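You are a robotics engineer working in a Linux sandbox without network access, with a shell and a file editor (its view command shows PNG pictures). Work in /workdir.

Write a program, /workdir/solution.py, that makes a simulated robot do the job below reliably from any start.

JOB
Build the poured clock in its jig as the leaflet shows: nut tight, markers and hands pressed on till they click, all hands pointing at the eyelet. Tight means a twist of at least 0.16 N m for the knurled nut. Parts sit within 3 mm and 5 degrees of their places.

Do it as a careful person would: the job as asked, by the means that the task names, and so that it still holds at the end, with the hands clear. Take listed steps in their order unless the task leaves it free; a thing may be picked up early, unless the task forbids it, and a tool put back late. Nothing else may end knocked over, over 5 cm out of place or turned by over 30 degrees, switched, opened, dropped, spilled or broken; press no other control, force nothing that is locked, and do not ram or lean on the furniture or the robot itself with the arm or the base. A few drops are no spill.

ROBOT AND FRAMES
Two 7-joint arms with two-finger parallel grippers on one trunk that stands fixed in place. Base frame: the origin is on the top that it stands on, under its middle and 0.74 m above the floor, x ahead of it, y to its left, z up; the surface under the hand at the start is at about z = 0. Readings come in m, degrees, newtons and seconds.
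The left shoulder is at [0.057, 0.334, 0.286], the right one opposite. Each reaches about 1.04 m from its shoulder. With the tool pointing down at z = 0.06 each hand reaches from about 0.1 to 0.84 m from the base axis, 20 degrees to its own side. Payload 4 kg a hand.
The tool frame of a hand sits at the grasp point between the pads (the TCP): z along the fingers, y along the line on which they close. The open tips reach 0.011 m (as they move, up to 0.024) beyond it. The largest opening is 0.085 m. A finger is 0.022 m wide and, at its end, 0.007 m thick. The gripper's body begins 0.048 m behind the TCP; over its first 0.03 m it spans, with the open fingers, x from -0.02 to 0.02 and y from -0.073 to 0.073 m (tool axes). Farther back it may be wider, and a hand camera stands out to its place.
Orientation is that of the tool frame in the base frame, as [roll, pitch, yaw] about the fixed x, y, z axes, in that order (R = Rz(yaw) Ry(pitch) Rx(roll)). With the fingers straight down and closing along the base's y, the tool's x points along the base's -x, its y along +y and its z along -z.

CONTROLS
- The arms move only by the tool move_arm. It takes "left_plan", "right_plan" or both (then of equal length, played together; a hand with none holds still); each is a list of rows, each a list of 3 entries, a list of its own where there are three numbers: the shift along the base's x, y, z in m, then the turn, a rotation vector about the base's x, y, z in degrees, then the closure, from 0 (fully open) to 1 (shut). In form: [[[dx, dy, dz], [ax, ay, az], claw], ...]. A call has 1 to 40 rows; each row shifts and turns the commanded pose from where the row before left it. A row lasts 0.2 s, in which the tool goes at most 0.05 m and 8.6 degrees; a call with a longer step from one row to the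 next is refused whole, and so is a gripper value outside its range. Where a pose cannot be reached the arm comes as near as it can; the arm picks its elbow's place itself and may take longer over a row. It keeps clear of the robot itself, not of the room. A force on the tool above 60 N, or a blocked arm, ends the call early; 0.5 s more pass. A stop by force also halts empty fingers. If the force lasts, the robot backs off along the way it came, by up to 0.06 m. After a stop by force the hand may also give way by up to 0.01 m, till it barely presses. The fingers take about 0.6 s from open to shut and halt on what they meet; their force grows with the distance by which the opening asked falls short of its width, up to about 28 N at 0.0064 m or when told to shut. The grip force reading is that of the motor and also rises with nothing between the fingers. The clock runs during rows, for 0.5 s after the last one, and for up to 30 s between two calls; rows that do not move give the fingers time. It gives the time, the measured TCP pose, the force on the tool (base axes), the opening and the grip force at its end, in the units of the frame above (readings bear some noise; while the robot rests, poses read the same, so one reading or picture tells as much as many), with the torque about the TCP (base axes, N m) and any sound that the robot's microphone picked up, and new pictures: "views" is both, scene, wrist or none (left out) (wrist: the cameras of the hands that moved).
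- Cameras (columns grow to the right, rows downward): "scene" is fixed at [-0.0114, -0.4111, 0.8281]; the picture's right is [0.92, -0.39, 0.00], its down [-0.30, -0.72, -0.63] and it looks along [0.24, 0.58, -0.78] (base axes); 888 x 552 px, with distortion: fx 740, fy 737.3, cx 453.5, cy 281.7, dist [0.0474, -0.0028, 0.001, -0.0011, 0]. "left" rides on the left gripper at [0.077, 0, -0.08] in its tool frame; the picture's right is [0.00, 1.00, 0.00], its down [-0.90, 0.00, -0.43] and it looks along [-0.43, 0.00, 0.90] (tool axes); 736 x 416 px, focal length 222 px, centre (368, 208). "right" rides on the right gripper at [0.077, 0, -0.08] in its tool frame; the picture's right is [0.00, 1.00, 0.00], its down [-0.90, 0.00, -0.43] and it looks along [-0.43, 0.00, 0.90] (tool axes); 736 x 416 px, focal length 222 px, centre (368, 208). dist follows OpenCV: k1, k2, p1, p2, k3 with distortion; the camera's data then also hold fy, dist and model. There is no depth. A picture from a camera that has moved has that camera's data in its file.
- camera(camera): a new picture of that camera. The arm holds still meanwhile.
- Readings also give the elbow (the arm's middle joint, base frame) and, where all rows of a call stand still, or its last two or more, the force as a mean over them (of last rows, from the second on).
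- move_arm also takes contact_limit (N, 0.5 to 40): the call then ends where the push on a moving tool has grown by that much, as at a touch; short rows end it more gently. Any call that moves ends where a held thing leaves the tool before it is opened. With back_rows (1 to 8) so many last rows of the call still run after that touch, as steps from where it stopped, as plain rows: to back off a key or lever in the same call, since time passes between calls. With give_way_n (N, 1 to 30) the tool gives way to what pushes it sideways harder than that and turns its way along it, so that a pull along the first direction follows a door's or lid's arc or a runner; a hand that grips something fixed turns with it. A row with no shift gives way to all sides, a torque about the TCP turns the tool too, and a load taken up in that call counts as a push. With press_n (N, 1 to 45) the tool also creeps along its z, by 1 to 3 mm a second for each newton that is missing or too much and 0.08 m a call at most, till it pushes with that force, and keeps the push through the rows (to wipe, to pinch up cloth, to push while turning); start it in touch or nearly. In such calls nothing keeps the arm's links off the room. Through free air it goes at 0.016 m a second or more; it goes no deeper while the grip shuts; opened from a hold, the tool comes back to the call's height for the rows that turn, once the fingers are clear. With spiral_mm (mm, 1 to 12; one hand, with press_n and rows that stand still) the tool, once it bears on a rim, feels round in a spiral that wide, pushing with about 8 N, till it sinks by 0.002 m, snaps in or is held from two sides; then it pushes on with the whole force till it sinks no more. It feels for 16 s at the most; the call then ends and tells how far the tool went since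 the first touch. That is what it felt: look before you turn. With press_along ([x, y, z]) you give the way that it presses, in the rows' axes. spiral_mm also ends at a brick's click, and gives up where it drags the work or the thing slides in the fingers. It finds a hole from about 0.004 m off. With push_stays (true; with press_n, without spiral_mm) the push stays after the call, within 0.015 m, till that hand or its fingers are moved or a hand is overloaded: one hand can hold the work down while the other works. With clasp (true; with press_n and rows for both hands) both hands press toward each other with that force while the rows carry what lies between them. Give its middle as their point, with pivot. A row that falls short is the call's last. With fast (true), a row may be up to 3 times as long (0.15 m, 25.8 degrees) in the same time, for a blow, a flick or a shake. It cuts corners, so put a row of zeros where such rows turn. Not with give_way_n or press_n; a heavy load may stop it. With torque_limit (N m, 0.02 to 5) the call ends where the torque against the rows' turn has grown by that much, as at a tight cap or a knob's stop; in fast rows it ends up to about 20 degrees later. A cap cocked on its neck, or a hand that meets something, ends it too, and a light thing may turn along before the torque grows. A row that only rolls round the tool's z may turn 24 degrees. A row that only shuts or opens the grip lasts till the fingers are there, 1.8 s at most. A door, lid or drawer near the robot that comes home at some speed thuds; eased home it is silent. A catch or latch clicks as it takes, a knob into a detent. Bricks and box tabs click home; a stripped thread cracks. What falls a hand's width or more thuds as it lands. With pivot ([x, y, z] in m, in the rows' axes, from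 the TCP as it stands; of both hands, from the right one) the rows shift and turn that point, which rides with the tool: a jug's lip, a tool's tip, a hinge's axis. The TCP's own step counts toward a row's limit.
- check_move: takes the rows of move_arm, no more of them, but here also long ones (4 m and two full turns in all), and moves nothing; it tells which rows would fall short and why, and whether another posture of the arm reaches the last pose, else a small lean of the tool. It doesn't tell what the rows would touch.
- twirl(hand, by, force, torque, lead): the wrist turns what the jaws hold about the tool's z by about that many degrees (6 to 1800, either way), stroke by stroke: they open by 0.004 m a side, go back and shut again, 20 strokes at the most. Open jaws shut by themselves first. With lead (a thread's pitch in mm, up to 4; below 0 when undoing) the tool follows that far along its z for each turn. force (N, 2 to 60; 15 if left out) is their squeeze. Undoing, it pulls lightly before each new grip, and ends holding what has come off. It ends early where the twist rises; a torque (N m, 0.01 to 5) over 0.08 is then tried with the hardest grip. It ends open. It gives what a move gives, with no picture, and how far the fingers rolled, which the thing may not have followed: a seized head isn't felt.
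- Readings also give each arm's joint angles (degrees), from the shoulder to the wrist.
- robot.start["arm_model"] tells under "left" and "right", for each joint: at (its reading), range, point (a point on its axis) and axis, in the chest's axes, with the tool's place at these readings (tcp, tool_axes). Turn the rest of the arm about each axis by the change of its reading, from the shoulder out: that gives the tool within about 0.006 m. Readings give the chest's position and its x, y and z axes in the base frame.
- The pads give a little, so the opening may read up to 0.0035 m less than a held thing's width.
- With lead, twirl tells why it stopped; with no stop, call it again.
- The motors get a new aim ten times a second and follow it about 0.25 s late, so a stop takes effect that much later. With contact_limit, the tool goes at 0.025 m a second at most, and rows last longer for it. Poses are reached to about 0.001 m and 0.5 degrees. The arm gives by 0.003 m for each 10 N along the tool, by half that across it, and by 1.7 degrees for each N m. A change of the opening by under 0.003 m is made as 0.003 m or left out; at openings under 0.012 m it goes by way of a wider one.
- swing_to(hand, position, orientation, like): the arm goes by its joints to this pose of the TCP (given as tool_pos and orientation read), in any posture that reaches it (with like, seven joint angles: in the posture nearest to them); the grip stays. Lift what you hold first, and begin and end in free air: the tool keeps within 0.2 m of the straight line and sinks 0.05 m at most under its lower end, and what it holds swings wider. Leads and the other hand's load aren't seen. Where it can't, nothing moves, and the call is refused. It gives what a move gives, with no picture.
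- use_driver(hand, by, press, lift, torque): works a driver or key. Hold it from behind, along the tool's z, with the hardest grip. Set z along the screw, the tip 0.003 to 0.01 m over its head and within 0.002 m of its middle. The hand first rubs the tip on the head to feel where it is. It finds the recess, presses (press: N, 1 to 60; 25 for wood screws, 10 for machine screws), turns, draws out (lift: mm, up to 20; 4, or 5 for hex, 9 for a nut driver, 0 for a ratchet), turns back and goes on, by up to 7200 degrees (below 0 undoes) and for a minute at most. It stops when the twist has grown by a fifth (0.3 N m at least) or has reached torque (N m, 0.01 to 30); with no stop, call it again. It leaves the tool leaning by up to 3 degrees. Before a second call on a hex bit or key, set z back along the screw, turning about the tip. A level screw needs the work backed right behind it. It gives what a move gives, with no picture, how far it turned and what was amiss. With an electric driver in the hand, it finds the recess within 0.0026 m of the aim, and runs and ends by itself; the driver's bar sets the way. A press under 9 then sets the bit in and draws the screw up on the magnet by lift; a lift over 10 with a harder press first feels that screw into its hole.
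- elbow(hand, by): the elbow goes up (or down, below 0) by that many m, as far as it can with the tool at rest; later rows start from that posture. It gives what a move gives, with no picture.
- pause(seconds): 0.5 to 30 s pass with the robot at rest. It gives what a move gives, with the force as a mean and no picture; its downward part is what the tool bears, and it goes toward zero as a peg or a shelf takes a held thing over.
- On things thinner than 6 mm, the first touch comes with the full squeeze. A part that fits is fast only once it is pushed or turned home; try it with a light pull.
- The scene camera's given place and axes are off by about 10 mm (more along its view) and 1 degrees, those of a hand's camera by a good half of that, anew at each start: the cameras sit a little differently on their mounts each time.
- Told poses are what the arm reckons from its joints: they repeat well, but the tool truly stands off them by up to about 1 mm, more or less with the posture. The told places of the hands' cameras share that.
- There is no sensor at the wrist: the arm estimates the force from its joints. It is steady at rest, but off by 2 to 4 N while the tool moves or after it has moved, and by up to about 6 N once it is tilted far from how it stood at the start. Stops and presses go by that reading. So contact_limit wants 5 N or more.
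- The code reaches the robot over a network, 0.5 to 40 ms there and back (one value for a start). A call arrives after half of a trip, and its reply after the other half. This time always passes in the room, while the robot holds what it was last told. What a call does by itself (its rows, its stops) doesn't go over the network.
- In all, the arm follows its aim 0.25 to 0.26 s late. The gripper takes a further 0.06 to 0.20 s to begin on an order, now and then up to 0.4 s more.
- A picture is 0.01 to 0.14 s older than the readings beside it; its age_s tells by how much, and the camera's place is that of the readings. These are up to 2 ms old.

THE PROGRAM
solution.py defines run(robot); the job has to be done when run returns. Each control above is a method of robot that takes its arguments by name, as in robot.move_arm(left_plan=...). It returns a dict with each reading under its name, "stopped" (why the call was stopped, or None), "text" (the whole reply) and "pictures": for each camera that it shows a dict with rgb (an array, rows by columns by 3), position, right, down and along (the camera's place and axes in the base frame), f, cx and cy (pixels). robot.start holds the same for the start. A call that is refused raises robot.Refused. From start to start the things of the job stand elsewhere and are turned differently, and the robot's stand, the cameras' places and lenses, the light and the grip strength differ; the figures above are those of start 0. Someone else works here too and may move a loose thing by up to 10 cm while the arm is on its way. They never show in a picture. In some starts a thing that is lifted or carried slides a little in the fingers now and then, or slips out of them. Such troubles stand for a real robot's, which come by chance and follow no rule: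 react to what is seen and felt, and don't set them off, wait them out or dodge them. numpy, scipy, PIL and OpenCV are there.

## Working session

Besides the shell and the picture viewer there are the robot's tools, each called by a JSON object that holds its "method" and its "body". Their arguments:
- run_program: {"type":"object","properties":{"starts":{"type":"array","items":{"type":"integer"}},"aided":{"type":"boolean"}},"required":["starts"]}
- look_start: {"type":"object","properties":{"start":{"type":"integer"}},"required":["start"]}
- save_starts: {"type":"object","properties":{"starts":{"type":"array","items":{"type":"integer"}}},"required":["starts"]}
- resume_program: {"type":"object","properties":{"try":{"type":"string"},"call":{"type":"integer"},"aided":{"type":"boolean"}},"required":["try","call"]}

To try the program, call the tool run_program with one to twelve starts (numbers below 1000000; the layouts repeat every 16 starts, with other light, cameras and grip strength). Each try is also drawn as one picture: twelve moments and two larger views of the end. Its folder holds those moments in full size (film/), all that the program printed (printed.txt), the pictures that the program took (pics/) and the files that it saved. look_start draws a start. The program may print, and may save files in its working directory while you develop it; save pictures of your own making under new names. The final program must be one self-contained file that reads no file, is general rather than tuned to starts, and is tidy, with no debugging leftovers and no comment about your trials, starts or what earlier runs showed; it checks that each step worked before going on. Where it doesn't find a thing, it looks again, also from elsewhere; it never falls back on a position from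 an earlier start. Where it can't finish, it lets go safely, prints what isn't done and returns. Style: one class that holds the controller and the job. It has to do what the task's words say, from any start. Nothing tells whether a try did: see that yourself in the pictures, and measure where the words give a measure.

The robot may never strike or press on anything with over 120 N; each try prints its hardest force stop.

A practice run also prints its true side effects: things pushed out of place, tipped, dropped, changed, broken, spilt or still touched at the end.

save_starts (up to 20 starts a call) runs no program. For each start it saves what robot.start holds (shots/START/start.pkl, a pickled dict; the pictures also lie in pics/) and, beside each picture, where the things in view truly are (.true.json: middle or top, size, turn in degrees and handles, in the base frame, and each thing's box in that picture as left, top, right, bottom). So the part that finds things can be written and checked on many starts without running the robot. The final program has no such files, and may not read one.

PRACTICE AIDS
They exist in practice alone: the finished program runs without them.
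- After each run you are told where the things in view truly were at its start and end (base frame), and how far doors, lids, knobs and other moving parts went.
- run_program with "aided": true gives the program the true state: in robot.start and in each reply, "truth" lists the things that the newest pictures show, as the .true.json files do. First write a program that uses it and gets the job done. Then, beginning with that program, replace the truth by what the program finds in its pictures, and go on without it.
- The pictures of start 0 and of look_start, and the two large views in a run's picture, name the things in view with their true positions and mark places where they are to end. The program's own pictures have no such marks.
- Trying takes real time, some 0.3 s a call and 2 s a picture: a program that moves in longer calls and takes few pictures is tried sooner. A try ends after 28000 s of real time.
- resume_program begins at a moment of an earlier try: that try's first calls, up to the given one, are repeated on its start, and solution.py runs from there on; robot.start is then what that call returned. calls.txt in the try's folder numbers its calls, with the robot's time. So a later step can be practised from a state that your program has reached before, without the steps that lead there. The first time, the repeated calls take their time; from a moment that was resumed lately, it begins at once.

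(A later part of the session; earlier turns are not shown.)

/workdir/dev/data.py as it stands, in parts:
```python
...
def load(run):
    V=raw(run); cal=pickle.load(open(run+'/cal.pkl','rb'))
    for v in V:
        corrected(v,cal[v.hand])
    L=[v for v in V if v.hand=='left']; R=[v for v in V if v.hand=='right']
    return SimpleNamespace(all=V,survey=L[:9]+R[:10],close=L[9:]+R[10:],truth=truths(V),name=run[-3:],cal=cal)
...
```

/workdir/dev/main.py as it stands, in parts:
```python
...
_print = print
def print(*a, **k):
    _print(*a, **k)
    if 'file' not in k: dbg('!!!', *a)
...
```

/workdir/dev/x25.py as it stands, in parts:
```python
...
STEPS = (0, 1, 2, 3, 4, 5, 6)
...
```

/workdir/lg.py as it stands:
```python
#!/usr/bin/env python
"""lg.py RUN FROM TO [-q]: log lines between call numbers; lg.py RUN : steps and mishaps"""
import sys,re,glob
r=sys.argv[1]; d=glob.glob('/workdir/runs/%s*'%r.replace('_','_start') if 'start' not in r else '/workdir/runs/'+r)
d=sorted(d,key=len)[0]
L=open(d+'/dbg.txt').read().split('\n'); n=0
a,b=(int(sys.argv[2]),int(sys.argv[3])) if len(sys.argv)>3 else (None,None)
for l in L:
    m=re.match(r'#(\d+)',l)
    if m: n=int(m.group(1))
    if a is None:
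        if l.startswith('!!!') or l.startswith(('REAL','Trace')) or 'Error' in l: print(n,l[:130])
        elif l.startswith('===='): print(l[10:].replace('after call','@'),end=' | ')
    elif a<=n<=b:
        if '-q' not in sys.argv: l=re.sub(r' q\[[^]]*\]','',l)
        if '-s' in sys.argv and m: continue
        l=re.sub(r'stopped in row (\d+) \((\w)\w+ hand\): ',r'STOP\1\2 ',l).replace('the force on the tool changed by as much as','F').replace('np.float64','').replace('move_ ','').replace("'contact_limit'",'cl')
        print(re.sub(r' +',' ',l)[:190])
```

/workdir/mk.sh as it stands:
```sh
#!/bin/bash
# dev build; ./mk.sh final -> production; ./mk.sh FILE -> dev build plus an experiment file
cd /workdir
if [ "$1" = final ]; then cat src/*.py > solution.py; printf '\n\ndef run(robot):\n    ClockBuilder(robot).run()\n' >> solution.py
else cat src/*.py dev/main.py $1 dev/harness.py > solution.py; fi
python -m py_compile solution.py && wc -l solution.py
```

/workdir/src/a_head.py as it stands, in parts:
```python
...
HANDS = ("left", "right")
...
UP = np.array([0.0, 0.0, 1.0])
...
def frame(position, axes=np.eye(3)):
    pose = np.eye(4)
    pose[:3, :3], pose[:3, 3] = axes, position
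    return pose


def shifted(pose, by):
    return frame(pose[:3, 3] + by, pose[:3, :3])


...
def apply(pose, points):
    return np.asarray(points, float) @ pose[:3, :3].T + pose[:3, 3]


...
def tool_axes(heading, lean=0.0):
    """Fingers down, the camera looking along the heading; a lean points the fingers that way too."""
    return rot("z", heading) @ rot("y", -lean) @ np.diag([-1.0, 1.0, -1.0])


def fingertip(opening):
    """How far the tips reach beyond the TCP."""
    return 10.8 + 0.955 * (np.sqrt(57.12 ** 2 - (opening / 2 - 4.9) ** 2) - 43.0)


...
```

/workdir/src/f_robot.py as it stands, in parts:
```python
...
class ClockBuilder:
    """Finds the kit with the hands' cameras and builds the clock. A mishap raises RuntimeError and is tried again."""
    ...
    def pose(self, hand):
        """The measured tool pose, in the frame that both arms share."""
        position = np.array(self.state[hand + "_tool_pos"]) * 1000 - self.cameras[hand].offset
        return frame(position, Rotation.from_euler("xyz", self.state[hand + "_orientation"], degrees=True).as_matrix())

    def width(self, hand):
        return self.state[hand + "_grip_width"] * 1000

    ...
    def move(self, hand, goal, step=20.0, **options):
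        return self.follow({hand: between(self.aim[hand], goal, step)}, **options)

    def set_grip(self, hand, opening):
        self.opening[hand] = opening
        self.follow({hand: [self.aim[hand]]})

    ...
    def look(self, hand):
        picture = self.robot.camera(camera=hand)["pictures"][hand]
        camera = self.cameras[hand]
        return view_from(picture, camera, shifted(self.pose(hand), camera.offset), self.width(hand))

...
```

{"method": "run_program", "body": {"starts": [61,62,63,64,65,66,68,69,70,71], "aided": true}}

```text
start 61: the program ran to its end; ended at 451 s after 331 calls; force stops 0; side effects: none; picture: runs/037_start61/film.png
truly, at the start (base frame, m): clock movement middle [0.453, 0.295, 0.027], turned -176.0 degrees; poured clock face middle [0.26, 0.214, 0.048], turned -67.0 degrees; rubber washer middle [0.447, -0.131, 0.018], turned -91.0 degrees; steel washer middle [0.446, -0.183, 0.017], turned -91.0 degrees; large hour marker middle [0.164, -0.114, 0.008], turned -29.0 degrees; small hour marker middle [0.188, -0.014, 0.008], turned -39.0 degrees; small hour marker middle [0.328, -0.237, 0.016], turned -89.0 degrees; large hour marker middle [0.253, -0.277, 0.016], turned -89.0 degrees; small hour marker middle [0.327, -0.161, 0.016], turned -89.0 degrees; small hour marker middle [0.135, -0.171, 0.008], turned -82.0 degrees; large hour marker middle [0.29, -0.238, 0.016], turned -89.0 degrees; small hour marker middle [0.329, -0.275, 0.016], turned -89.0 degrees; small hour marker middle [0.204, -0.126, 0.008], turned -22.0 degrees; large hour marker middle [0.328, -0.199, 0.016], turned -89.0 degrees; small hour marker middle [0.252, -0.239, 0.016], turned -89.0 degrees; small hour marker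 middle [0.133, -0.256, 0.008], turned 31.0 degrees
truly, at the end (base frame, m): clock movement middle [0.314, 0.001, 0.055], turned 180.0 degrees; poured clock face middle [0.315, 0.0, 0.05], turned -90.0 degrees; steel washer middle [0.364, 0.297, 0.001], turned -121.0 degrees; large hour marker middle [0.164, -0.114, 0.008], turned -29.0 degrees; small hour marker middle [0.188, -0.014, 0.008], turned -39.0 degrees; small hour marker middle [0.328, -0.237, 0.016], turned -89.0 degrees; large hour marker middle [0.253, -0.277, 0.016], turned -89.0 degrees; small hour marker middle [0.327, -0.161, 0.016], turned -89.0 degrees; small hour marker middle [0.135, -0.171, 0.008], turned -82.0 degrees; large hour marker middle [0.29, -0.238, 0.016], turned -89.0 degrees; small hour marker middle [0.329, -0.275, 0.016], turned -89.0 degrees; small hour marker middle [0.204, -0.126, 0.008], turned -22.0 degrees; large hour marker middle [0.328, -0.199, 0.016], turned -89.0 degrees; small hour marker middle [0.252, -0.239, 0.016], turned -89.0 degrees; small hour marker middle [0.133, -0.256, 0.008], turned 31.0 degrees; knurled nut middle [0.314, 0.001, 0.064], turned -99.0 degrees
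Trying again: the rubber washer left the fingers.
Trying again: the fingers missed the rubber washer.
Trying again: the rubber washer left the fingers.
FAILED STEP the fingers did not get down beside the rubber washer
Trying again: the steel washer left the fingers.
Trying again: the fingers missed the steel washer.
Trying again: the fingers missed the steel washer.
FAILED STEP the fingers missed the steel washer
Trying again: the nut left the fingers.
Trying again: the nut left the fingers.
The clock is built.

start 62: the program ran to its end; ended at 509 s after 369 calls; force stops 0; side effects: none; picture: runs/037_start62/film.png
truly, at the start (base frame, m): clock movement middle [0.358, 0.21, 0.027], turned 17.0 degrees; poured clock face middle [0.185, 0.143, 0.048], turned -115.0 degrees; rubber washer middle [0.433, -0.2, 0.018], turned -91.0 degrees; steel washer middle [0.433, -0.252, 0.017], turned -91.0 degrees; small hour marker middle [0.268, -0.269, 0.016], turned -90.0 degrees; large hour marker middle [0.192, -0.307, 0.016], turned -90.0 degrees; small hour marker middle [0.2, -0.157, 0.008], turned 42.0 degrees; small hour marker middle [0.149, -0.293, 0.008], turned -95.0 degrees; large hour marker middle [0.353, -0.181, 0.008], turned -91.0 degrees; small hour marker middle [0.268, -0.307, 0.016], turned -90.0 degrees; small hour marker middle [0.273, -0.151, 0.008], turned 106.0 degrees; large hour marker middle [0.268, -0.231, 0.016], turned -90.0 degrees; small hour marker middle [0.192, -0.269, 0.016], turned -90.0 degrees; small hour marker middle [0.334, -0.301, 0.008], turned 54.0 degrees; knurled nut middle [0.432, -0.304, 0.02], turned -91.0 degrees; hour hand middle [0.417, -0.041, 0.017], turned -94.0 degrees
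truly, at the end (base frame, m): 
Trying again: the movement does not go on.
Trying again: the rubber washer left the fingers.
Trying again: the fingers did not get down beside the rubber washer.
Trying again: the fingers did not get down beside the rubber washer.
FAILED STEP the fingers did not get down beside the rubber washer
Trying again: the steel washer left the fingers.
Trying again: the fingers missed the steel washer.
Trying again: the fingers missed the steel washer.
FAILED STEP the fingers missed the steel washer
Trying again: the nut left the fingers.
Trying again: the nut left the fingers.
The clock is built.

start 63: the program ran to its end; ended at 533 s after 391 calls; force stops 0; side effects: none; picture: runs/037_start63/film.png
truly, at the start (base frame, m): clock movement middle [0.42, 0.243, 0.027], turned -138.0 degrees; poured clock face middle [0.256, 0.31, 0.048], turned -80.0 degrees; rubber washer middle [0.392, -0.089, 0.018], turned -105.0 degrees; steel washer middle [0.379, -0.139, 0.017], turned -105.0 degrees; large hour marker middle [0.153, 0.052, 0.008], turned 131.0 degrees; small hour marker middle [0.181, -0.049, 0.008], turned -58.0 degrees; small hour marker middle [0.268, -0.169, 0.016], turned -90.0 degrees; large hour marker middle [0.115, -0.243, 0.008], turned 2.0 degrees; small hour marker middle [0.371, -0.024, 0.008], turned -175.0 degrees; small hour marker middle [0.096, -0.07, 0.008], turned -48.0 degrees; large hour marker middle [0.116, -0.021, 0.008], turned -52.0 degrees; small hour marker middle [0.303, -0.163, 0.008], turned -69.0 degrees; small hour marker middle [0.151, -0.006, 0.008], turned -156.0 degrees; large hour marker middle [0.3, -0.127, 0.008], turned 109.0 degrees; small hour marker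 middle [0.192, -0.169, 0.016], turned -90.0 degrees; small hour marker middle [0.254, -0.245, 0.008], turned 160.0 degrees
truly, at the end (base frame, m): clock movement middle [0.265, 0.051, 0.055], turned -180.0 degrees; poured clock face middle [0.265, 0.05, 0.05], turned -90.0 degrees; rubber washer middle [0.395, -0.074, 0.016], turned -105.0 degrees; steel washer middle [0.309, 0.21, 0.001], turned -134.0 degrees; large hour marker middle [0.153, 0.052, 0.008], turned 131.0 degrees; small hour marker middle [0.181, -0.049, 0.008], turned -58.0 degrees; small hour marker middle [0.268, -0.169, 0.016], turned -90.0 degrees; large hour marker middle [0.115, -0.243, 0.008], turned 2.0 degrees; small hour marker middle [0.371, -0.024, 0.008], turned -175.0 degrees; small hour marker middle [0.096, -0.07, 0.008], turned -48.0 degrees; large hour marker middle [0.116, -0.021, 0.008], turned -52.0 degrees; small hour marker middle [0.303, -0.163, 0.008], turned -69.0 degrees; small hour marker middle [0.151, -0.006, 0.008], turned -156.0 degrees; large hour marker middle [0.3, -0.127, 0.008], turned 109.0 degrees; small hour marker middle [0.192, -0.169, 0.016], turned -90.0 degrees; small hour marker middle [0.254, -0.245, 0.008], turned 160.0 degrees
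Trying again: the rubber washer left the fingers.
Trying again: the fingers missed the rubber washer.
Trying again: the fingers missed the rubber washer.
FAILED STEP the fingers missed the rubber washer
Trying again: the steel washer left the fingers.
Trying again: the steel washer left the fingers.
Trying again: the fingers missed the steel washer.
FAILED STEP the fingers missed the steel washer
Trying again: the nut left the fingers.
Trying again: the nut left the fingers.
The clock is built.

start 64: the program ran to its end; ended at 755 s after 574 calls; force stops 0; side effects: none; picture: runs/037_start64/film.png
truly, at the start (base frame, m): clock movement middle [0.476, 0.229, 0.027], turned 13.0 degrees; poured clock face middle [0.26, 0.285, 0.048], turned -99.0 degrees; rubber washer middle [0.43, -0.066, 0.018], turned -113.0 degrees; steel washer middle [0.409, -0.113, 0.017], turned -113.0 degrees; large hour marker middle [0.147, 0.091, 0.008], turned 172.0 degrees; small hour marker middle [0.28, -0.081, 0.016], turned -90.0 degrees; small hour marker middle [0.191, -0.129, 0.008], turned -71.0 degrees; large hour marker middle [0.182, 0.0, 0.008], turned 153.0 degrees; small hour marker middle [0.359, -0.009, 0.008], turned 158.0 degrees; small hour marker middle [0.242, -0.081, 0.016], turned -90.0 degrees; large hour marker middle [0.092, -0.01, 0.008], turned -142.0 degrees; small hour marker middle [0.318, -0.157, 0.016], turned -90.0 degrees; small hour marker middle [0.145, 0.001, 0.008], turned 3.0 degrees; large hour marker middle [0.318, -0.081, 0.016], turned -90.0 degrees; small hour marker middle [0.121, -0.09, 0.008], turned -78.0 degrees; small hour marker middle [0.175, -0.225, 0.008], turned -42.0 degrees
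truly, at the end (base frame, m): clock movement middle [0.314, 0.101, 0.055], turned 90.0 degrees; poured clock face middle [0.315, 0.101, 0.05], turned -91.0 degrees; large hour marker middle [0.147, 0.091, 0.008], turned 172.0 degrees; small hour marker middle [0.28, -0.081, 0.016], turned -90.0 degrees; small hour marker middle [0.191, -0.129, 0.008], turned -71.0 degrees; large hour marker middle [0.182, 0.0, 0.008], turned 153.0 degrees; small hour marker middle [0.359, -0.009, 0.008], turned 158.0 degrees; small hour marker middle [0.242, -0.081, 0.016], turned -90.0 degrees; large hour marker middle [0.092, -0.01, 0.008], turned -142.0 degrees; small hour marker middle [0.318, -0.157, 0.016], turned -90.0 degrees; small hour marker middle [0.145, 0.001, 0.008], turned 3.0 degrees; large hour marker middle [0.318, -0.081, 0.016], turned -90.0 degrees; small hour marker middle [0.121, -0.09, 0.008], turned -78.0 degrees; small hour marker middle [0.175, -0.225, 0.008], turned -42.0 degrees; knurled nut middle [0.314, 0.101, 0.064], turned -174.0 degrees; hour hand middle [0.458, 0.149, 0.017], turned -89.0 degrees
Trying again: the rubber washer left the fingers.
Trying again: the rubber washer left the fingers.
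Trying again: a rubber washer was not found.
FAILED STEP a rubber washer was not found
Trying again: the steel washer left the fingers.
Trying again: the fingers missed the steel washer.
Trying again: the fingers missed the steel washer.
FAILED STEP the fingers missed the steel washer
Trying again: the nut left the fingers.
Trying again: the nut left the fingers.
The clock is built.

start 65: the program ran to its end; ended at 564 s after 446 calls; force stops 0; side effects: none; picture: runs/037_start65/film.png
truly, at the start (base frame, m): clock movement middle [0.407, 0.205, 0.027], turned 92.0 degrees; poured clock face middle [0.244, 0.194, 0.048], turned -71.0 degrees; rubber washer middle [0.41, -0.21, 0.018], turned -62.0 degrees; steel washer middle [0.435, -0.256, 0.017], turned -62.0 degrees; large hour marker middle [0.164, -0.228, 0.008], turned 53.0 degrees; small hour marker middle [0.18, -0.031, 0.008], turned 12.0 degrees; small hour marker middle [0.318, -0.269, 0.016], turned -90.0 degrees; large hour marker middle [0.017, -0.168, 0.008], turned -137.0 degrees; small hour marker middle [0.467, -0.103, 0.008], turned 142.0 degrees; small hour marker middle [0.142, -0.144, 0.008], turned -131.0 degrees; large hour marker middle [0.28, -0.269, 0.016], turned -90.0 degrees; small hour marker middle [0.304, -0.337, 0.008], turned 15.0 degrees; small hour marker middle [0.191, -0.147, 0.008], turned -128.0 degrees; large hour marker middle [0.189, -0.084, 0.008], turned 138.0 degrees; small hour marker middle [0.242, -0.269, 0.016], turned -90.0 degrees; knurled nut middle [0.46, -0.302, 0.02], turned -62.0 degrees
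truly, at the end (base frame, m): clock movement middle [0.314, -0.049, 0.055], turned 90.0 degrees; poured clock face middle [0.315, -0.049, 0.05], turned -91.0 degrees; steel washer middle [0.249, -0.039, 0.065], turned -51.0 degrees; large hour marker middle [0.164, -0.228, 0.008], turned 53.0 degrees; small hour marker middle [0.18, -0.031, 0.008], turned 12.0 degrees; small hour marker middle [0.318, -0.269, 0.016], turned -90.0 degrees; large hour marker middle [0.017, -0.168, 0.008], turned -137.0 degrees; small hour marker middle [0.467, -0.103, 0.008], turned 142.0 degrees; small hour marker middle [0.142, -0.144, 0.008], turned -131.0 degrees; large hour marker middle [0.28, -0.269, 0.016], turned -90.0 degrees; small hour marker middle [0.304, -0.337, 0.008], turned 15.0 degrees; small hour marker middle [0.191, -0.147, 0.008], turned -128.0 degrees; large hour marker middle [0.189, -0.084, 0.008], turned 138.0 degrees; small hour marker middle [0.242, -0.269, 0.016], turned -90.0 degrees; small hour marker middle [0.092, -0.186, 0.008], turned 157.0 degrees; knurled nut middle [0.314, -0.049, 0.064], turned -68.0 degrees
Trying again: the rubber washer left the fingers.
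Trying again: the rubber washer left the fingers.
Trying again: the steel washer left the fingers.
Trying again: the fingers missed the steel washer.
Trying again: a steel washer was not found.
FAILED STEP a steel washer was not found
Trying again: the nut left the fingers.
Trying again: the nut left the fingers.
The clock is built.

start 66: the program ran to its end; ended at 484 s after 352 calls; force stops 0; side effects: none; picture: runs/037_start66/film.png
truly, at the start (base frame, m): clock movement middle [0.474, 0.228, 0.027], turned 110.0 degrees; poured clock face middle [0.278, 0.18, 0.048], turned -108.0 degrees; rubber washer middle [0.447, -0.118, 0.018], turned -67.0 degrees; steel washer middle [0.468, -0.166, 0.017], turned -67.0 degrees; large hour marker middle [0.176, -0.075, 0.008], turned 35.0 degrees; small hour marker middle [0.309, -0.101, 0.008], turned -50.0 degrees; small hour marker middle [0.317, -0.182, 0.016], turned -12.0 degrees; large hour marker middle [0.12, -0.209, 0.008], turned -168.0 degrees; small hour marker middle [0.373, -0.104, 0.008], turned -59.0 degrees; small hour marker middle [0.161, -0.119, 0.008], turned 95.0 degrees; large hour marker middle [0.28, -0.219, 0.016], turned -90.0 degrees; small hour marker middle [0.374, -0.198, 0.008], turned 5.0 degrees; small hour marker middle [0.28, -0.143, 0.016], turned -90.0 degrees; large hour marker middle [0.362, -0.152, 0.008], turned -85.0 degrees; small hour marker middle [0.242, -0.219, 0.016], turned -90.0 degrees; small hour marker middle [0.28, -0.257, 0.016], turned -90.0 degrees
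truly, at the end (base frame, m): clock movement middle [0.316, 0.0, 0.055], turned -180.0 degrees; poured clock face middle [0.315, 0.0, 0.05], turned -89.0 degrees; steel washer middle [0.211, 0.089, 0.001], turned -74.0 degrees; large hour marker middle [0.176, -0.075, 0.008], turned 35.0 degrees; small hour marker middle [0.159, 0.0, 0.008], turned -50.0 degrees; small hour marker middle [0.317, -0.182, 0.016], turned -12.0 degrees; large hour marker middle [0.12, -0.209, 0.008], turned -168.0 degrees; small hour marker middle [0.373, -0.104, 0.008], turned -59.0 degrees; small hour marker middle [0.161, -0.119, 0.008], turned 95.0 degrees; large hour marker middle [0.28, -0.219, 0.016], turned -90.0 degrees; small hour marker middle [0.374, -0.198, 0.008], turned 5.0 degrees; small hour marker middle [0.28, -0.143, 0.016], turned -90.0 degrees; large hour marker middle [0.362, -0.152, 0.008], turned -85.0 degrees; small hour marker middle [0.242, -0.219, 0.016], turned -90.0 degrees; small hour marker middle [0.28, -0.257, 0.016], turned -90.0 degrees; knurled nut middle [0.316, 0.0, 0.064], turned -119.0 degrees
Trying again: the rubber washer left the fingers.
Trying again: the rubber washer left the fingers.
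Trying again: the steel washer left the fingers.
Trying again: the steel washer left the fingers.
Trying again: the fingers missed the steel washer.
FAILED STEP the fingers missed the steel washer
Trying again: the nut left the fingers.
Trying again: the nut left the fingers.
The clock is built.

start 68: the program ran to its end; ended at 495 s after 377 calls; force stops 0; side effects: none; picture: runs/037_start68/film.png
truly, at the start (base frame, m): clock movement middle [0.362, 0.389, 0.027], turned -57.0 degrees; poured clock face middle [0.33, 0.231, 0.048], turned -84.0 degrees; rubber washer middle [0.475, -0.075, 0.018], turned -94.0 degrees; steel washer middle [0.471, -0.127, 0.017], turned -94.0 degrees; large hour marker middle [0.149, 0.032, 0.008], turned 49.0 degrees; small hour marker middle [0.088, 0.009, 0.008], turned -97.0 degrees; small hour marker middle [0.323, -0.168, 0.016], turned -91.0 degrees; large hour marker middle [0.285, -0.205, 0.016], turned -10.0 degrees; small hour marker middle [0.325, -0.092, 0.016], turned -91.0 degrees; small hour marker middle [0.085, -0.049, 0.008], turned 19.0 degrees; large hour marker middle [0.135, -0.098, 0.008], turned 171.0 degrees; small hour marker middle [0.323, -0.206, 0.016], turned -91.0 degrees; small hour marker middle [0.283, -0.042, 0.008], turned -109.0 degrees; large hour marker middle [0.324, -0.13, 0.016], turned -91.0 degrees; small hour marker middle [0.182, -0.054, 0.008], turned 60.0 degrees; small hour marker middle [0.182, -0.165, 0.008], turned -128.0 degrees
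truly, at the end (base frame, m): clock movement middle [0.315, 0.051, 0.055], turned 0.0 degrees; poured clock face middle [0.315, 0.05, 0.05], turned -90.0 degrees; rubber washer middle [0.398, -0.14, 0.002], turned -137.0 degrees; steel washer middle [0.348, 0.05, 0.054], turned -86.0 degrees; large hour marker middle [0.149, 0.032, 0.008], turned 49.0 degrees; small hour marker middle [0.088, 0.009, 0.008], turned -97.0 degrees; small hour marker middle [0.323, -0.168, 0.016], turned -91.0 degrees; large hour marker middle [0.285, -0.205, 0.016], turned -10.0 degrees; small hour marker middle [0.325, -0.092, 0.016], turned -91.0 degrees; small hour marker middle [0.085, -0.049, 0.008], turned 19.0 degrees; large hour marker middle [0.135, -0.098, 0.008], turned 171.0 degrees; small hour marker middle [0.323, -0.206, 0.016], turned -91.0 degrees; small hour marker middle [0.4, -0.081, 0.008], turned -108.0 degrees; large hour marker middle [0.324, -0.13, 0.016], turned -91.0 degrees; small hour marker middle [0.182, -0.054, 0.008], turned 60.0 degrees; small hour marker middle [0.182, -0.165, 0.008], turned -128.0 degrees
Trying again: the rubber washer left the fingers.
Trying again: the fingers missed the rubber washer.
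Trying again: the fingers missed the rubber washer.
FAILED STEP the fingers missed the rubber washer
Trying again: the steel washer left the fingers.
Trying again: the steel washer left the fingers.
Trying again: the fingers missed the steel washer.
FAILED STEP the fingers missed the steel washer
Trying again: the nut left the fingers.
Trying again: the nut left the fingers.
The clock is built.

start 69: the program ran to its end; ended at 518 s after 386 calls; force stops 0; side effects: none; picture: runs/037_start69/film.png
truly, at the start (base frame, m): clock movement middle [0.44, 0.138, 0.027], turned -103.0 degrees; poured clock face middle [0.197, 0.152, 0.048], turned -65.0 degrees; rubber washer middle [0.415, -0.185, 0.018], turned -75.0 degrees; steel washer middle [0.428, -0.235, 0.017], turned -75.0 degrees; large hour marker middle [0.242, -0.193, 0.016], turned -90.0 degrees; small hour marker middle [0.322, -0.143, 0.008], turned 12.0 degrees; small hour marker middle [0.318, -0.269, 0.016], turned -90.0 degrees; large hour marker middle [0.242, -0.307, 0.016], turned -90.0 degrees; small hour marker middle [0.275, -0.156, 0.008], turned 78.0 degrees; small hour marker middle [0.184, -0.037, 0.008], turned -37.0 degrees; large hour marker middle [0.355, -0.163, 0.008], turned 116.0 degrees; small hour marker middle [0.384, -0.299, 0.006], turned -93.0 degrees; large hour marker middle [0.318, -0.231, 0.016], turned -90.0 degrees; small hour marker middle [0.242, -0.269, 0.016], turned -90.0 degrees; small hour marker middle [0.28, -0.307, 0.016], turned -90.0 degrees; knurled nut middle [0.441, -0.286, 0.02], turned -75.0 degrees
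truly, at the end (base frame, m): clock movement middle [0.316, -0.05, 0.055], turned 0.0 degrees; poured clock face middle [0.315, -0.05, 0.05], turned -90.0 degrees; steel washer middle [0.421, 0.101, 0.001], turned -41.0 degrees; large hour marker middle [0.242, -0.193, 0.016], turned -90.0 degrees; small hour marker middle [0.439, 0.061, 0.008], turned 12.0 degrees; small hour marker middle [0.318, -0.269, 0.016], turned -90.0 degrees; large hour marker middle [0.242, -0.307, 0.016], turned -90.0 degrees; small hour marker middle [0.14, 0.02, 0.008], turned 49.0 degrees; small hour marker middle [0.184, -0.037, 0.008], turned -37.0 degrees; large hour marker middle [0.355, -0.163, 0.008], turned 116.0 degrees; small hour marker middle [0.384, -0.299, 0.006], turned -93.0 degrees; large hour marker middle [0.318, -0.231, 0.016], turned -90.0 degrees; small hour marker middle [0.242, -0.269, 0.016], turned -90.0 degrees; small hour marker middle [0.28, -0.307, 0.016], turned -90.0 degrees; knurled nut middle [0.316, -0.05, 0.064], turned -98.0 degrees; hour hand middle [0.451, -0.02, 0.017], turned -90.0 degrees
Trying again: the rubber washer left the fingers.
Trying again: the rubber washer left the fingers.
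Trying again: the steel washer left the fingers.
Trying again: the steel washer left the fingers.
Trying again: the fingers missed the steel washer.
FAILED STEP the fingers missed the steel washer
Trying again: the nut left the fingers.
Trying again: the nut left the fingers.
Trying again: the nut left the fingers.
The clock is built.

start 70: the program ran to its end; ended at 1383 s after 1067 calls; force stops 0; side effects: none; picture: runs/037_start70/film.png
truly, at the start (base frame, m): clock movement middle [0.486, 0.124, 0.027], turned 28.0 degrees; poured clock face middle [0.241, 0.031, 0.048], turned -54.0 degrees; rubber washer middle [0.39, -0.347, 0.018], turned -57.0 degrees; steel washer middle [0.418, -0.39, 0.017], turned -57.0 degrees; large hour marker middle [0.158, -0.258, 0.008], turned 138.0 degrees; small hour marker middle [0.195, -0.365, 0.008], turned -88.0 degrees; small hour marker middle [0.318, -0.419, 0.016], turned -90.0 degrees; large hour marker middle [0.149, -0.487, 0.008], turned 38.0 degrees; small hour marker middle [0.242, -0.293, 0.008], turned 129.0 degrees; small hour marker middle [0.132, -0.425, 0.008], turned 172.0 degrees; large hour marker middle [0.139, -0.337, 0.008], turned -48.0 degrees; small hour marker middle [0.318, -0.457, 0.016], turned -90.0 degrees; small hour marker middle [0.198, -0.276, 0.008], turned 117.0 degrees; large hour marker middle [0.318, -0.381, 0.016], turned -90.0 degrees; small hour marker middle [0.242, -0.419, 0.016], turned -90.0 degrees; small hour marker middle [0.28, -0.457, 0.016], turned -90.0 degrees
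truly, at the end (base frame, m): clock movement middle [0.315, -0.2, 0.055], turned 0.0 degrees; poured clock face middle [0.315, -0.199, 0.05], turned -91.0 degrees; steel washer middle [0.306, 0.233, 0.001], turned -115.0 degrees; large hour marker middle [0.158, -0.258, 0.008], turned 138.0 degrees; small hour marker middle [0.195, -0.365, 0.008], turned -88.0 degrees; small hour marker middle [0.318, -0.419, 0.016], turned -90.0 degrees; large hour marker middle [0.149, -0.487, 0.008], turned 38.0 degrees; small hour marker middle [0.242, -0.293, 0.008], turned 129.0 degrees; small hour marker middle [0.132, -0.425, 0.008], turned 172.0 degrees; large hour marker middle [0.139, -0.337, 0.008], turned -48.0 degrees; small hour marker middle [0.318, -0.457, 0.016], turned -90.0 degrees; small hour marker middle [0.198, -0.276, 0.008], turned 117.0 degrees; large hour marker middle [0.318, -0.381, 0.016], turned -90.0 degrees; small hour marker middle [0.242, -0.419, 0.016], turned -90.0 degrees; small hour marker middle [0.28, -0.457, 0.016], turned -90.0 degrees; knurled nut middle [0.315, -0.2, 0.064], turned -58.0 degrees
Trying again: the rubber washer left the fingers.
Trying again: the rubber washer left the fingers.
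Trying again: a rubber washer was not found.
FAILED STEP a rubber washer was not found
Trying again: the steel washer left the fingers.
Trying again: the fingers missed the steel washer.
Trying again: the fingers missed the steel washer.
FAILED STEP the fingers missed the steel washer
Trying again: the nut left the fingers.
Trying again: the nut left the fingers.
The clock is built.

start 71: the program ran to its end; ended at 417 s after 306 calls; force stops 0; side effects: none; picture: runs/037_start71/film.png
truly, at the start (base frame, m): clock movement middle [0.505, 0.306, 0.027], turned -66.0 degrees; poured clock face middle [0.245, 0.224, 0.048], turned -86.0 degrees; rubber washer middle [0.454, -0.163, 0.018], turned -88.0 degrees; steel washer middle [0.456, -0.215, 0.017], turned -88.0 degrees; large hour marker middle [0.211, -0.131, 0.008], turned -90.0 degrees; small hour marker middle [0.164, -0.074, 0.008], turned -75.0 degrees; small hour marker middle [0.318, -0.219, 0.016], turned -90.0 degrees; large hour marker middle [0.242, -0.257, 0.016], turned -90.0 degrees; small hour marker middle [0.379, -0.093, 0.008], turned -173.0 degrees; small hour marker middle [0.242, -0.181, 0.016], turned -90.0 degrees; large hour marker middle [0.28, -0.219, 0.016], turned -90.0 degrees; small hour marker middle [0.318, -0.257, 0.016], turned -90.0 degrees; small hour marker middle [0.306, -0.095, 0.008], turned 7.0 degrees; large hour marker middle [0.35, -0.161, 0.008], turned 87.0 degrees; small hour marker middle [0.242, -0.219, 0.016], turned -90.0 degrees; small hour marker middle [0.104, -0.174, 0.008], turned -56.0 degrees
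truly, at the end (base frame, m): clock movement middle [0.316, 0.001, 0.055], turned -90.0 degrees; poured clock face middle [0.315, 0.001, 0.05], turned -90.0 degrees; steel washer middle [0.336, 0.081, 0.054], turned -85.0 degrees; large hour marker middle [0.211, -0.131, 0.008], turned -90.0 degrees; small hour marker middle [0.164, -0.074, 0.008], turned -75.0 degrees; small hour marker middle [0.318, -0.219, 0.016], turned -90.0 degrees; large hour marker middle [0.242, -0.257, 0.016], turned -90.0 degrees; small hour marker middle [0.379, -0.093, 0.008], turned -173.0 degrees; small hour marker middle [0.242, -0.181, 0.016], turned -90.0 degrees; large hour marker middle [0.28, -0.219, 0.016], turned -90.0 degrees; small hour marker middle [0.318, -0.257, 0.016], turned -90.0 degrees; small hour marker middle [0.158, -0.001, 0.008], turned 7.0 degrees; large hour marker middle [0.35, -0.161, 0.008], turned 87.0 degrees; small hour marker middle [0.242, -0.219, 0.016], turned -90.0 degrees; small hour marker middle [0.104, -0.174, 0.008], turned -56.0 degrees; knurled nut middle [0.316, 0.001, 0.064], turned -89.0 degrees
Trying again: the rubber washer left the fingers.
Trying again: the fingers did not get down beside the rubber washer.
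Trying again: the fingers did not get down beside the rubber washer.
FAILED STEP the fingers did not get down beside the rubber washer
Trying again: the steel washer left the fingers.
Trying again: the fingers missed the steel washer.
Trying again: the fingers missed the steel washer.
FAILED STEP the fingers missed the steel washer
Trying again: the nut left the fingers.
Trying again: the nut left the fingers.
The clock is built.
```

```bash
cd /workdir
for s in 61 62 63 64 68 70 71; do echo "== $s"; grep -E "DROP.*rubber|seek rubber|confirm rubber|picked rubber|!!!.*rubber" runs/037_start$s/dbg.txt | grep -v "left the f" | sed -E 's/ +/ /g; s/rubber washer//; s/\[ /[/g; s/ yaw[-0-9.]*//g; s/\(array\(//; s/Trying again: the //' | cut -c1-125 | sed -n '3,12p' | grep -v "^ \* confirm"; done
```

```text
== 61
 * DROP table  [380. 220. 35.]
 * seek  [380. 221.4 -0. ] ax[-0. -0. 1.] q0.71 TRUE [380. 222. 2.] tilt0
!!! fingers missed the .
 * picked  mount w28.3 force 22.1
 * DROP jig  [319.7 63.5 58. ]
 * seek  [307.9 55.9 10. ] ax[-0. 0. 1.] q0.69 TRUE [308. 57. 14.] tilt180
!!! FAILED STEP the fingers did not get down beside the 
== 62
 * DROP jig  [264.3 -110.2 30. ]
 * seek  [264. -110.4 10. ] ax[-0. -0. 1.] q0.66 TRUE [433. -200. 18.] tilt0
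!!! fingers did not get down beside the .
!!! fingers did not get down beside the .
!!! FAILED STEP the fingers did not get down beside the 
== 63
 * DROP here  [392.7 -83.2 53.2]
 * seek  [394.5 -77.8 16. ] ax[0. 0. 1.] q0.42 TRUE [393. -79. 17.] tilt34
!!! fingers missed the .
!!! fingers missed the .
!!! FAILED STEP the fingers missed the 
== 64
 * DROP table  [400. 310. 35.]
 * seek  [393.8 309.5 0. ] ax[0. 0. 1.] q0.79 TRUE [394. 310. 2.] tilt0
 * picked  mount w29.3 force 16.9
 * DROP jig  [332.3 95.6 84. ]
 * seek  [-31.4 -105.3 41.6] ax[-0.6 -0.6 -0.5] q0.35 TRUE [329. 102. 56.] tilt57
!!! Trying again: a  was not found.
!!! FAILED STEP a  was not found
== 68
 * DROP jig  [344. 8.3 58. ]
 * seek  [303.3 -20.3 25.2] ax[0.7 -0.7 0.3] q0.50 TRUE [305. -21. 26.] tilt74
 * picked  move w29.1 force 19.6
!!! fingers missed the .
!!! fingers missed the .
 * picked  move w28.2 force 19.2
== 70
 * DROP table  [380. 170. 35.]
 * seek  [383.8 171. -0. ] ax[0. -0. 1.] q0.68 TRUE [383. 171. 2.] tilt0
 * picked  mount w28.1 force 17.6
 * DROP jig  [317.7 -181.2 84. ]
 * seek  [436.1 531.2 0. ] ax[0. -0. 1.] q0.32 TRUE [316. -185. 55.] tilt50
 * seek  [409.1 -505.6 11.8] ax[0.1 -0. -1. ] q0.33 TRUE [316. -185. 55.] tilt50
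 * seek  [412.7 -528.3 10. ] ax[0. 0. 1.] q0.34 TRUE [316. -185. 55.] tilt50
== 71
 * DROP jig  [282.9 -4.5 56.1]
 * seek  [264.3 0.8 10. ] ax[0. 0. 1.] q0.57 TRUE [263. 0. 14.] tilt180
!!! fingers did not get down beside the .
!!! fingers did not get down beside the .
!!! FAILED STEP the fingers did not get down beside the 
```

```bash
cd /workdir && for s in 61 62 65 68; do echo "== $s"; n=$(awk '/^#/{n=$1} /missed the steel/{print n; exit}' runs/037_start$s/dbg.txt | tr -d '#'); ./lg.py 037_$s $((n-4)) $n | grep -v "cam\|!!!" | cut -c1-170; done
```

```text
== 61
 * confirm steel washer [359.8 301.4 -0. ] ax[-0. 0. 1.] yaw-0.0 q0.88 -> (array([0.3, 0.2, 0. ]), (0.93)) TRUE [360. 302. 1.] tilt0 yaw-122.0
#229 t323 l [360.1 302.8 46.1] [-180 0 119] w31.5 F[-2. -0.8 1.9] {cl: 10} 
#230 t324 l [360.9 302.9 23.6] [-180 0 119] w31.5 F[-2.3 0.6 2.3] {cl: 6} 
#231 t326 l [361.3 303.1 25.5] [180 0 119] w0.0 F[-1.1 1.7 6.1] 
#232 t327 l [360.1 303.3 24.5] [-180 0 119] w31.9 F[-1.6 0.7 7.1] 
== 62
 * confirm steel washer [242.2 -39.7 53. ] ax[ 0. -0. 1.] yaw-0.0 q0.74 -> (array([ 0.1, -0.1, 0. ]), (0.74)) TRUE [ 433. -252. 17.] tilt0 yaw-91.0
#283 t403 r [242.5 -39.6 98. ] [180 0 -40] w31.5 F[-0.5 -0.3 1.7] {cl: 10} 
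#284 t405 r [242. -39.3 76.1] [180 0 -40] w31.5 F[1.3 0. 1.1] {cl: 6} 
#285 t408 r [242.1 -39.2 78.4] [180 0 -40] w0.0 F[0.3 0.1 6.8] 
#286 t409 r [241.9 -39.4 78.3] [180 0 -40] w31.9 F[1. 0.2 0.2] 
== 65
 * confirm steel washer [251.1 -42.8 53. ] ax[-0. 0. 1.] yaw0.0 q0.77 -> (array([ 0.4, -0. , 0. ]), (0.8)) TRUE [251. -43. 54.] tilt0 yaw-121.0
#237 t329 r [251.6 -42.6 97.8] [180 0 -51] w31.7 F[-1.1 2. 1. ] {cl: 10} 
#238 t331 r [251.7 -42.9 76.1] [180 0 -51] w31.7 F[-0.5 1.8 2.3] {cl: 6} 
#239 t332 r [251.9 -42.6 76.7] [180 0 -51] w1.5 F[-0.9 1.4 3.2] 
#240 t333 r [251.3 -43.2 76.3] [180 0 -51] w31.9 F[-1.3 0.9 2.2] 
== 68
 * confirm steel washer [349. 45.5 53. ] ax[0. 0. 1.] yaw-0.0 q0.74 -> (array([-0.1, 0.1, 0. ]), (0.69)) TRUE [350. 45. 54.] tilt0 yaw-87.0
#299 t410 l [349.4 46. 99.4] [-180 0 16] w32.3 F[-0.3 -0.2 -1.8] {cl: 10} 
#300 t412 l [348.8 45.7 77.3] [-180 0 16] w32.3 F[ 1.2 -1.5 -0.9] {cl: 6} 
#301 t412 l [349.4 45.4 78.4] [-180 0 16] w0.0 F[ 1.8 -0.5 2.2] 
#302 t414 l [348.7 46.1 77.2] [-180 0 16] w32.0 F[ 1. 0.8 -2.6] 
```

```bash
cd /workdir && cat > solution.py <<'EOF'
import numpy as np
def run(robot):
    st = robot.start
    h = 'left'
    z = [st[h + '_tool_pos'][2] * 1000]
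    xy = np.array(st[h + '_tool_pos'][:2]) * 1000
    def go(dz, w, n=None, d=(0, 0), **k):
        n = n or int(max(1, abs(dz) // 4))
        r = robot.move_arm(**{h + '_plan': [[[d[0] / 1000 / n, d[1] / 1000 / n, dz / 1000 / n], [0, 0, 0], 1 - w / 85]] * n}, **k)
        return r
    def show(r): return 'z%.1f w%.1f g%.1f Fz%.1f' % (r[h + '_tool_pos'][2] * 1000, r[h + '_grip_width'] * 1000, r[h + '_gripper_force'], r[h + '_ft_force'][2])
    def truth():
        r = robot.camera(camera=h)
        return [np.round(np.array(u['centre']) * 1000) for u in r['truth'] if 'steel' in u['name']]
    r = go(46 - z[0], 31.6, 8, d=np.array([360.3, 302.2]) - xy)
    for press, ask in ((0, 22), (2, 22), (2, 21), (4, 21), (2, 20), (4, 19), (6, 17), (8, 0)):
        r = go(26 - r[h + '_tool_pos'][2] * 1000, 31.6)
        r = go(-2.7 - press, 31.6, 3); a = show(r)
        r = go(0, ask); b = show(r)
        r = go(20 + press, ask); c = show(r); t = truth()
        print(press, ask, '|', a, '|', b, '|', c, t)
        r = go(-18, ask); r = go(0, 31.6); r = go(18, 31.6)
        t = truth()
        if t: r = go(0, 31.6, 1, d=t[0][:2] - np.array(r[h + '_tool_pos'][:2]) * 1000 + [0, 0.5]) if np.abs(t[0][:2] - np.array(r[h + '_tool_pos'][:2]) * 1000).max() > 1.5 else r
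EOF
./lg.py 037_61 226 228 | cut -c1-120
```

```text
#227 t320 l [359.4 303.5 84.3] [-180 0 119] w31.5 F[-1.8 -0.6 0.7] 
 * over left mount [359.8 301.4 24.2] h-61 lean0 cost0.5
#228 cam l
 * confirm steel washer [359.8 301.4 -0. ] ax[-0. 0. 1.] yaw-0.0 q0.88 -> (array([0.3, 0.2, 0. ]), (0.93)) TRUE [360. 30
```

{"method": "resume_program", "body": {"try": "037_start61", "call": 228, "aided": true}}

```text
start 61: the program ran to its end; ended at 397 s after 73 calls; force stops 0; side effects: none; picture: runs/038_start61/film.png
truly, at the start (base frame, m): clock movement middle [0.453, 0.295, 0.027], turned -176.0 degrees; poured clock face middle [0.26, 0.214, 0.048], turned -67.0 degrees; rubber washer middle [0.447, -0.131, 0.018], turned -91.0 degrees; steel washer middle [0.446, -0.183, 0.017], turned -91.0 degrees; large hour marker middle [0.164, -0.114, 0.008], turned -29.0 degrees; small hour marker middle [0.188, -0.014, 0.008], turned -39.0 degrees; small hour marker middle [0.328, -0.237, 0.016], turned -89.0 degrees; large hour marker middle [0.253, -0.277, 0.016], turned -89.0 degrees; small hour marker middle [0.327, -0.161, 0.016], turned -89.0 degrees; small hour marker middle [0.135, -0.171, 0.008], turned -82.0 degrees; large hour marker middle [0.29, -0.238, 0.016], turned -89.0 degrees; small hour marker middle [0.329, -0.275, 0.016], turned -89.0 degrees; small hour marker middle [0.204, -0.126, 0.008], turned -22.0 degrees; large hour marker middle [0.328, -0.199, 0.016], turned -89.0 degrees; small hour marker middle [0.252, -0.239, 0.016], turned -89.0 degrees; small hour marker middle [0.133, -0.256, 0.008], turned 31.0 degrees
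truly, at the end (base frame, m): clock movement middle [0.315, 0.0, 0.055], turned -180.0 degrees; poured clock face middle [0.315, 0.0, 0.05], turned -90.0 degrees; steel washer middle [0.359, 0.303, 0.001], turned -121.0 degrees; large hour marker middle [0.164, -0.114, 0.008], turned -29.0 degrees; small hour marker middle [0.188, -0.014, 0.008], turned -39.0 degrees; small hour marker middle [0.328, -0.237, 0.016], turned -89.0 degrees; large hour marker middle [0.253, -0.277, 0.016], turned -89.0 degrees; small hour marker middle [0.327, -0.161, 0.016], turned -89.0 degrees; small hour marker middle [0.135, -0.171, 0.008], turned -82.0 degrees; large hour marker middle [0.29, -0.238, 0.016], turned -89.0 degrees; small hour marker middle [0.329, -0.275, 0.016], turned -89.0 degrees; small hour marker middle [0.204, -0.126, 0.008], turned -22.0 degrees; large hour marker middle [0.328, -0.199, 0.016], turned -89.0 degrees; small hour marker middle [0.252, -0.239, 0.016], turned -89.0 degrees; small hour marker middle [0.133, -0.256, 0.008], turned 31.0 degrees; knurled nut middle [0.446, -0.235, 0.02], turned -91.0 degrees
0 22 | z23.5 w31.5 g0.1 Fz2.2 | z25.3 w21.7 g0.0 Fz6.7 | z43.7 w21.7 g0.1 Fz1.1 [array([361., 302.,   1.])]
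2 22 | z23.3 w31.9 g0.7 Fz9.7 | z25.0 w22.4 g2.2 Fz14.7 | z42.7 w22.0 g0.0 Fz0.0 [array([360., 303.,   1.])]
2 21 | z23.2 w31.9 g0.0 Fz5.9 | z25.4 w19.9 g1.6 Fz12.3 | z43.1 w19.6 g0.0 Fz-1.0 [array([360., 303.,   1.])]
4 21 | z23.3 w31.5 g0.5 Fz12.3 | z24.5 w22.8 g8.7 Fz16.5 | z32.3 w20.3 g0.0 Fz2.7 [array([361., 303.,   1.])]
2 20 | z23.3 w31.5 g0.1 Fz6.5 | z25.4 w19.2 g1.7 Fz13.2 | z43.4 w18.8 g0.1 Fz1.3 [array([360., 302.,   1.])]
4 19 | z23.4 w31.9 g0.5 Fz11.9 | z25.5 w19.6 g3.0 Fz17.0 | z33.0 w18.4 g0.0 Fz0.4 [array([360., 303.,   1.])]
6 17 | z23.3 w31.9 g1.5 Fz17.6 | z25.5 w16.0 g1.7 Fz23.6 | z33.9 w15.2 g0.1 Fz0.4 [array([361., 303.,   1.])]
8 0 | z23.3 w31.9 g2.7 Fz22.1 | z25.4 w5.5 g4.3 Fz29.9 | z33.3 w0.0 g30.6 Fz1.3 [array([361., 303.,   1.])]
```

```bash
cd /workdir && cat > solution.py <<'EOF'
import numpy as np
def run(robot):
    st = robot.start
    h = 'left'
    P = lambda r: np.array(r[h + '_tool_pos']) * 1000
    def go(dz, w, n=None, d=(0, 0), rv=(0, 0, 0), **k):
        n = n or int(max(1, abs(dz) // 4))
        return robot.move_arm(**{h + '_plan': [[[d[0] / 1000 / n, d[1] / 1000 / n, dz / 1000 / n], [x / n for x in rv], 1 - w / 85]] * n}, **k)
    def show(r): return 'z%.1f w%.1f g%.0f F%.0f' % (P(r)[2], r[h + '_grip_width'] * 1000, r[h + '_gripper_force'], r[h + '_ft_force'][2])
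    def truth():
        r = robot.camera(camera=h)
        return [np.round(np.array(u['centre']) * 1000) for u in r['truth'] if 'steel' in u['name']]
    r = go(46 - P(st)[2], 31.6, 8, d=np.array([400, 330]) - P(st)[:2])
    r = go(-24, 31.6, 6); out = [show(r)]
    for w in (28, 25, 22, 19): r = go(0, w); out.append(show(r))
    print('bare', out)
    r = go(24, 31.6, 6); r = go(0, 31.6, 4, d=np.array([360.3, 302.2]) - np.array([400, 330]))
    for press, ask in ((0, 23.8), (0, 23), (1, 23.4), (1, 22.6), (3, 23.4), (3, 22.6), (3, 21.8), (6, 23), (6, 22), (6, 21)):
        r = go(0, ask + 8); r = go(0, ask + 3.3)
        r = go(-20, ask + 3.3); r = go(-2.2 - press, ask + 3.3, 3); a = show(r)
        r = go(0, ask); b = show(r)
        r = go(2.2 + press + 4, ask, 8); r = go(16, ask); c = show(r); t = truth()
        print(press, ask, '|', a, '|', b, '|', c, t)
        r = go(-19, ask); r = go(0, 31.6); r = go(19, 31.6)
EOF
```

```text
(no output)
```

{"method": "resume_program", "body": {"try": "037_start61", "call": 228, "aided": true}}

```text
start 61: the program ran to its end; ended at 456 s after 118 calls; force stops 0; side effects: none; picture: runs/039_start61/film.png
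truly, at the start (base frame, m): clock movement middle [0.453, 0.295, 0.027], turned -176.0 degrees; poured clock face middle [0.26, 0.214, 0.048], turned -67.0 degrees; rubber washer middle [0.447, -0.131, 0.018], turned -91.0 degrees; steel washer middle [0.446, -0.183, 0.017], turned -91.0 degrees; large hour marker middle [0.164, -0.114, 0.008], turned -29.0 degrees; small hour marker middle [0.188, -0.014, 0.008], turned -39.0 degrees; small hour marker middle [0.328, -0.237, 0.016], turned -89.0 degrees; large hour marker middle [0.253, -0.277, 0.016], turned -89.0 degrees; small hour marker middle [0.327, -0.161, 0.016], turned -89.0 degrees; small hour marker middle [0.135, -0.171, 0.008], turned -82.0 degrees; large hour marker middle [0.29, -0.238, 0.016], turned -89.0 degrees; small hour marker middle [0.329, -0.275, 0.016], turned -89.0 degrees; small hour marker middle [0.204, -0.126, 0.008], turned -22.0 degrees; large hour marker middle [0.328, -0.199, 0.016], turned -89.0 degrees; small hour marker middle [0.252, -0.239, 0.016], turned -89.0 degrees; small hour marker middle [0.133, -0.256, 0.008], turned 31.0 degrees
truly, at the end (base frame, m): clock movement middle [0.315, 0.0, 0.055], turned -180.0 degrees; poured clock face middle [0.315, 0.0, 0.05], turned -90.0 degrees; steel washer middle [0.361, 0.304, 0.001], turned -121.0 degrees; large hour marker middle [0.164, -0.114, 0.008], turned -29.0 degrees; small hour marker middle [0.188, -0.014, 0.008], turned -39.0 degrees; small hour marker middle [0.328, -0.237, 0.016], turned -89.0 degrees; large hour marker middle [0.253, -0.277, 0.016], turned -89.0 degrees; small hour marker middle [0.327, -0.161, 0.016], turned -89.0 degrees; small hour marker middle [0.135, -0.171, 0.008], turned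 -82.0 degrees; large hour marker middle [0.29, -0.238, 0.016], turned -89.0 degrees; small hour marker middle [0.329, -0.275, 0.016], turned -89.0 degrees; small hour marker middle [0.204, -0.126, 0.008], turned -22.0 degrees; large hour marker middle [0.328, -0.199, 0.016], turned -89.0 degrees; small hour marker middle [0.252, -0.239, 0.016], turned -89.0 degrees; small hour marker middle [0.133, -0.256, 0.008], turned 31.0 degrees; knurled nut middle [0.446, -0.235, 0.02], turned -91.0 degrees
bare ['z23.1 w31.5 g0 F6', 'z23.4 w27.9 g0 F6', 'z23.5 w24.9 g0 F9', 'z23.8 w22.0 g1 F9', 'z23.9 w19.2 g0 F9']
0 23.8 | z24.4 w27.2 g0 F2 | z24.5 w23.9 g0 F2 | z46.6 w23.9 g0 F1 [array([361., 303.,   1.])]
0 23 | z24.2 w26.0 g0 F2 | z25.2 w23.2 g0 F3 | z46.8 w23.2 g0 F1 [array([360., 302.,   1.])]
1 23.4 | z23.6 w27.2 g0 F2 | z24.7 w23.2 g0 F4 | z46.8 w23.2 g0 F-2 [array([360., 303.,   1.])]
1 22.6 | z23.7 w26.0 g0 F2 | z25.1 w22.4 g1 F7 | z46.8 w22.0 g0 F-0 [array([360., 303.,   1.])]
3 23.4 | z23.7 w27.2 g0 F7 | z25.1 w22.4 g2 F11 | z46.1 w22.0 g0 F0 [array([360., 303.,   1.])]
3 22.6 | z23.8 w26.0 g0 F10 | z24.8 w22.8 g2 F12 | z45.7 w22.0 g0 F1 [array([360., 303.,   1.])]
3 21.8 | z23.7 w25.3 g0 F10 | z25.2 w21.7 g3 F14 | z45.3 w21.3 g0 F1 [array([360., 303.,   1.])]
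6 23 | z23.9 w26.4 g1 F17 | z24.6 w23.6 g2 F20 | z44.0 w22.8 g0 F0 [array([361., 303.,   1.])]
6 22 | z23.8 w26.4 g2 F24 | z24.6 w22.4 g5 F26 | z43.6 w21.3 g0 F1 [array([361., 303.,   1.])]
6 21 | z23.6 w24.9 g2 F24 | z24.9 w21.3 g5 F28 | z43.6 w19.6 g0 F-0 [array([361., 304.,   1.])]
```

```bash
cd /workdir && cat > dev/x26.py <<'EOF'
def resumed(robot, src, n):
    d = _pk.load(open('/workdir/runs/%s/state%s.pkl' % (src, n), 'rb'))
    parts = {(p.name, len(p.solids)): p for p in globals().values() if isinstance(p, SimpleNamespace) and hasattr(p, 'solids')}
    b = ClockBuilder.__new__(ClockBuilder); b.__dict__.update(d); b.robot = robot; b.mishaps = (RuntimeError, ValueError, robot.Refused)
    for t in b.loose + b.built + [b.jig, b.anchor]: t.part = parts[t.part.name, len(t.part.solids)]
    b.state = robot.start; b.aim = {h: b.pose(h) for h in HANDS}
    return b
def dev_main(robot):
    b = resumed(robot, '037_start61', 5); h = 'left'
    b.opening[h] = 31.6
    def show(): return 'z%.1f w%.1f g%.0f F%.0f' % (b.pose(h)[2, 3] - g[2, 3], b.width(h), b.state[h + '_gripper_force'], b.state[h + '_ft_force'][2])
    p = np.array([360.1, 301.6, 0])
    for lean, press, ask in ((8, 1, 21), (20, 1, 21), (45, 1, 22), (45, 4, 20), (62, 1, 22), (62, 4, 20), (-30, 2, 21)):
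        heading = -61
        axes = tool_axes(heading, lean)
        g = frame(p - axes @ [-11 if lean < 0 else 11, 0, fingertip(24)], axes)
        corners = apply(g, [[11, 0, fingertip(24)], [-11, 0, fingertip(24)]])
        g = shifted(g, p - corners[corners[:, 2].argmin()])
        b.move(h, shifted(g, 30 * UP)); b.set_grip(h, 31); b.set_grip(h, 27.5)
        b.move(h, shifted(g, 5 * UP), 5); b.move(h, shifted(g, -press * UP), 2); a = show()
        b.set_grip(h, ask); c = show()
        b.move(h, shifted(g, 20 * UP), 3); d = show()
        b.look(h); t = [np.round(np.array(u['centre']) * 1000) for u in robot.truth if 'steel' in u['name']]
        _print(lean, press, ask, '|', a, '|', c, '|', d, t)
        b.move(h, shifted(g, 2 * UP), 4); b.set_grip(h, 32); b.move(h, shifted(g, 30 * UP))
EOF
./mk.sh dev/x26.py
```

```text
1737 solution.py
```

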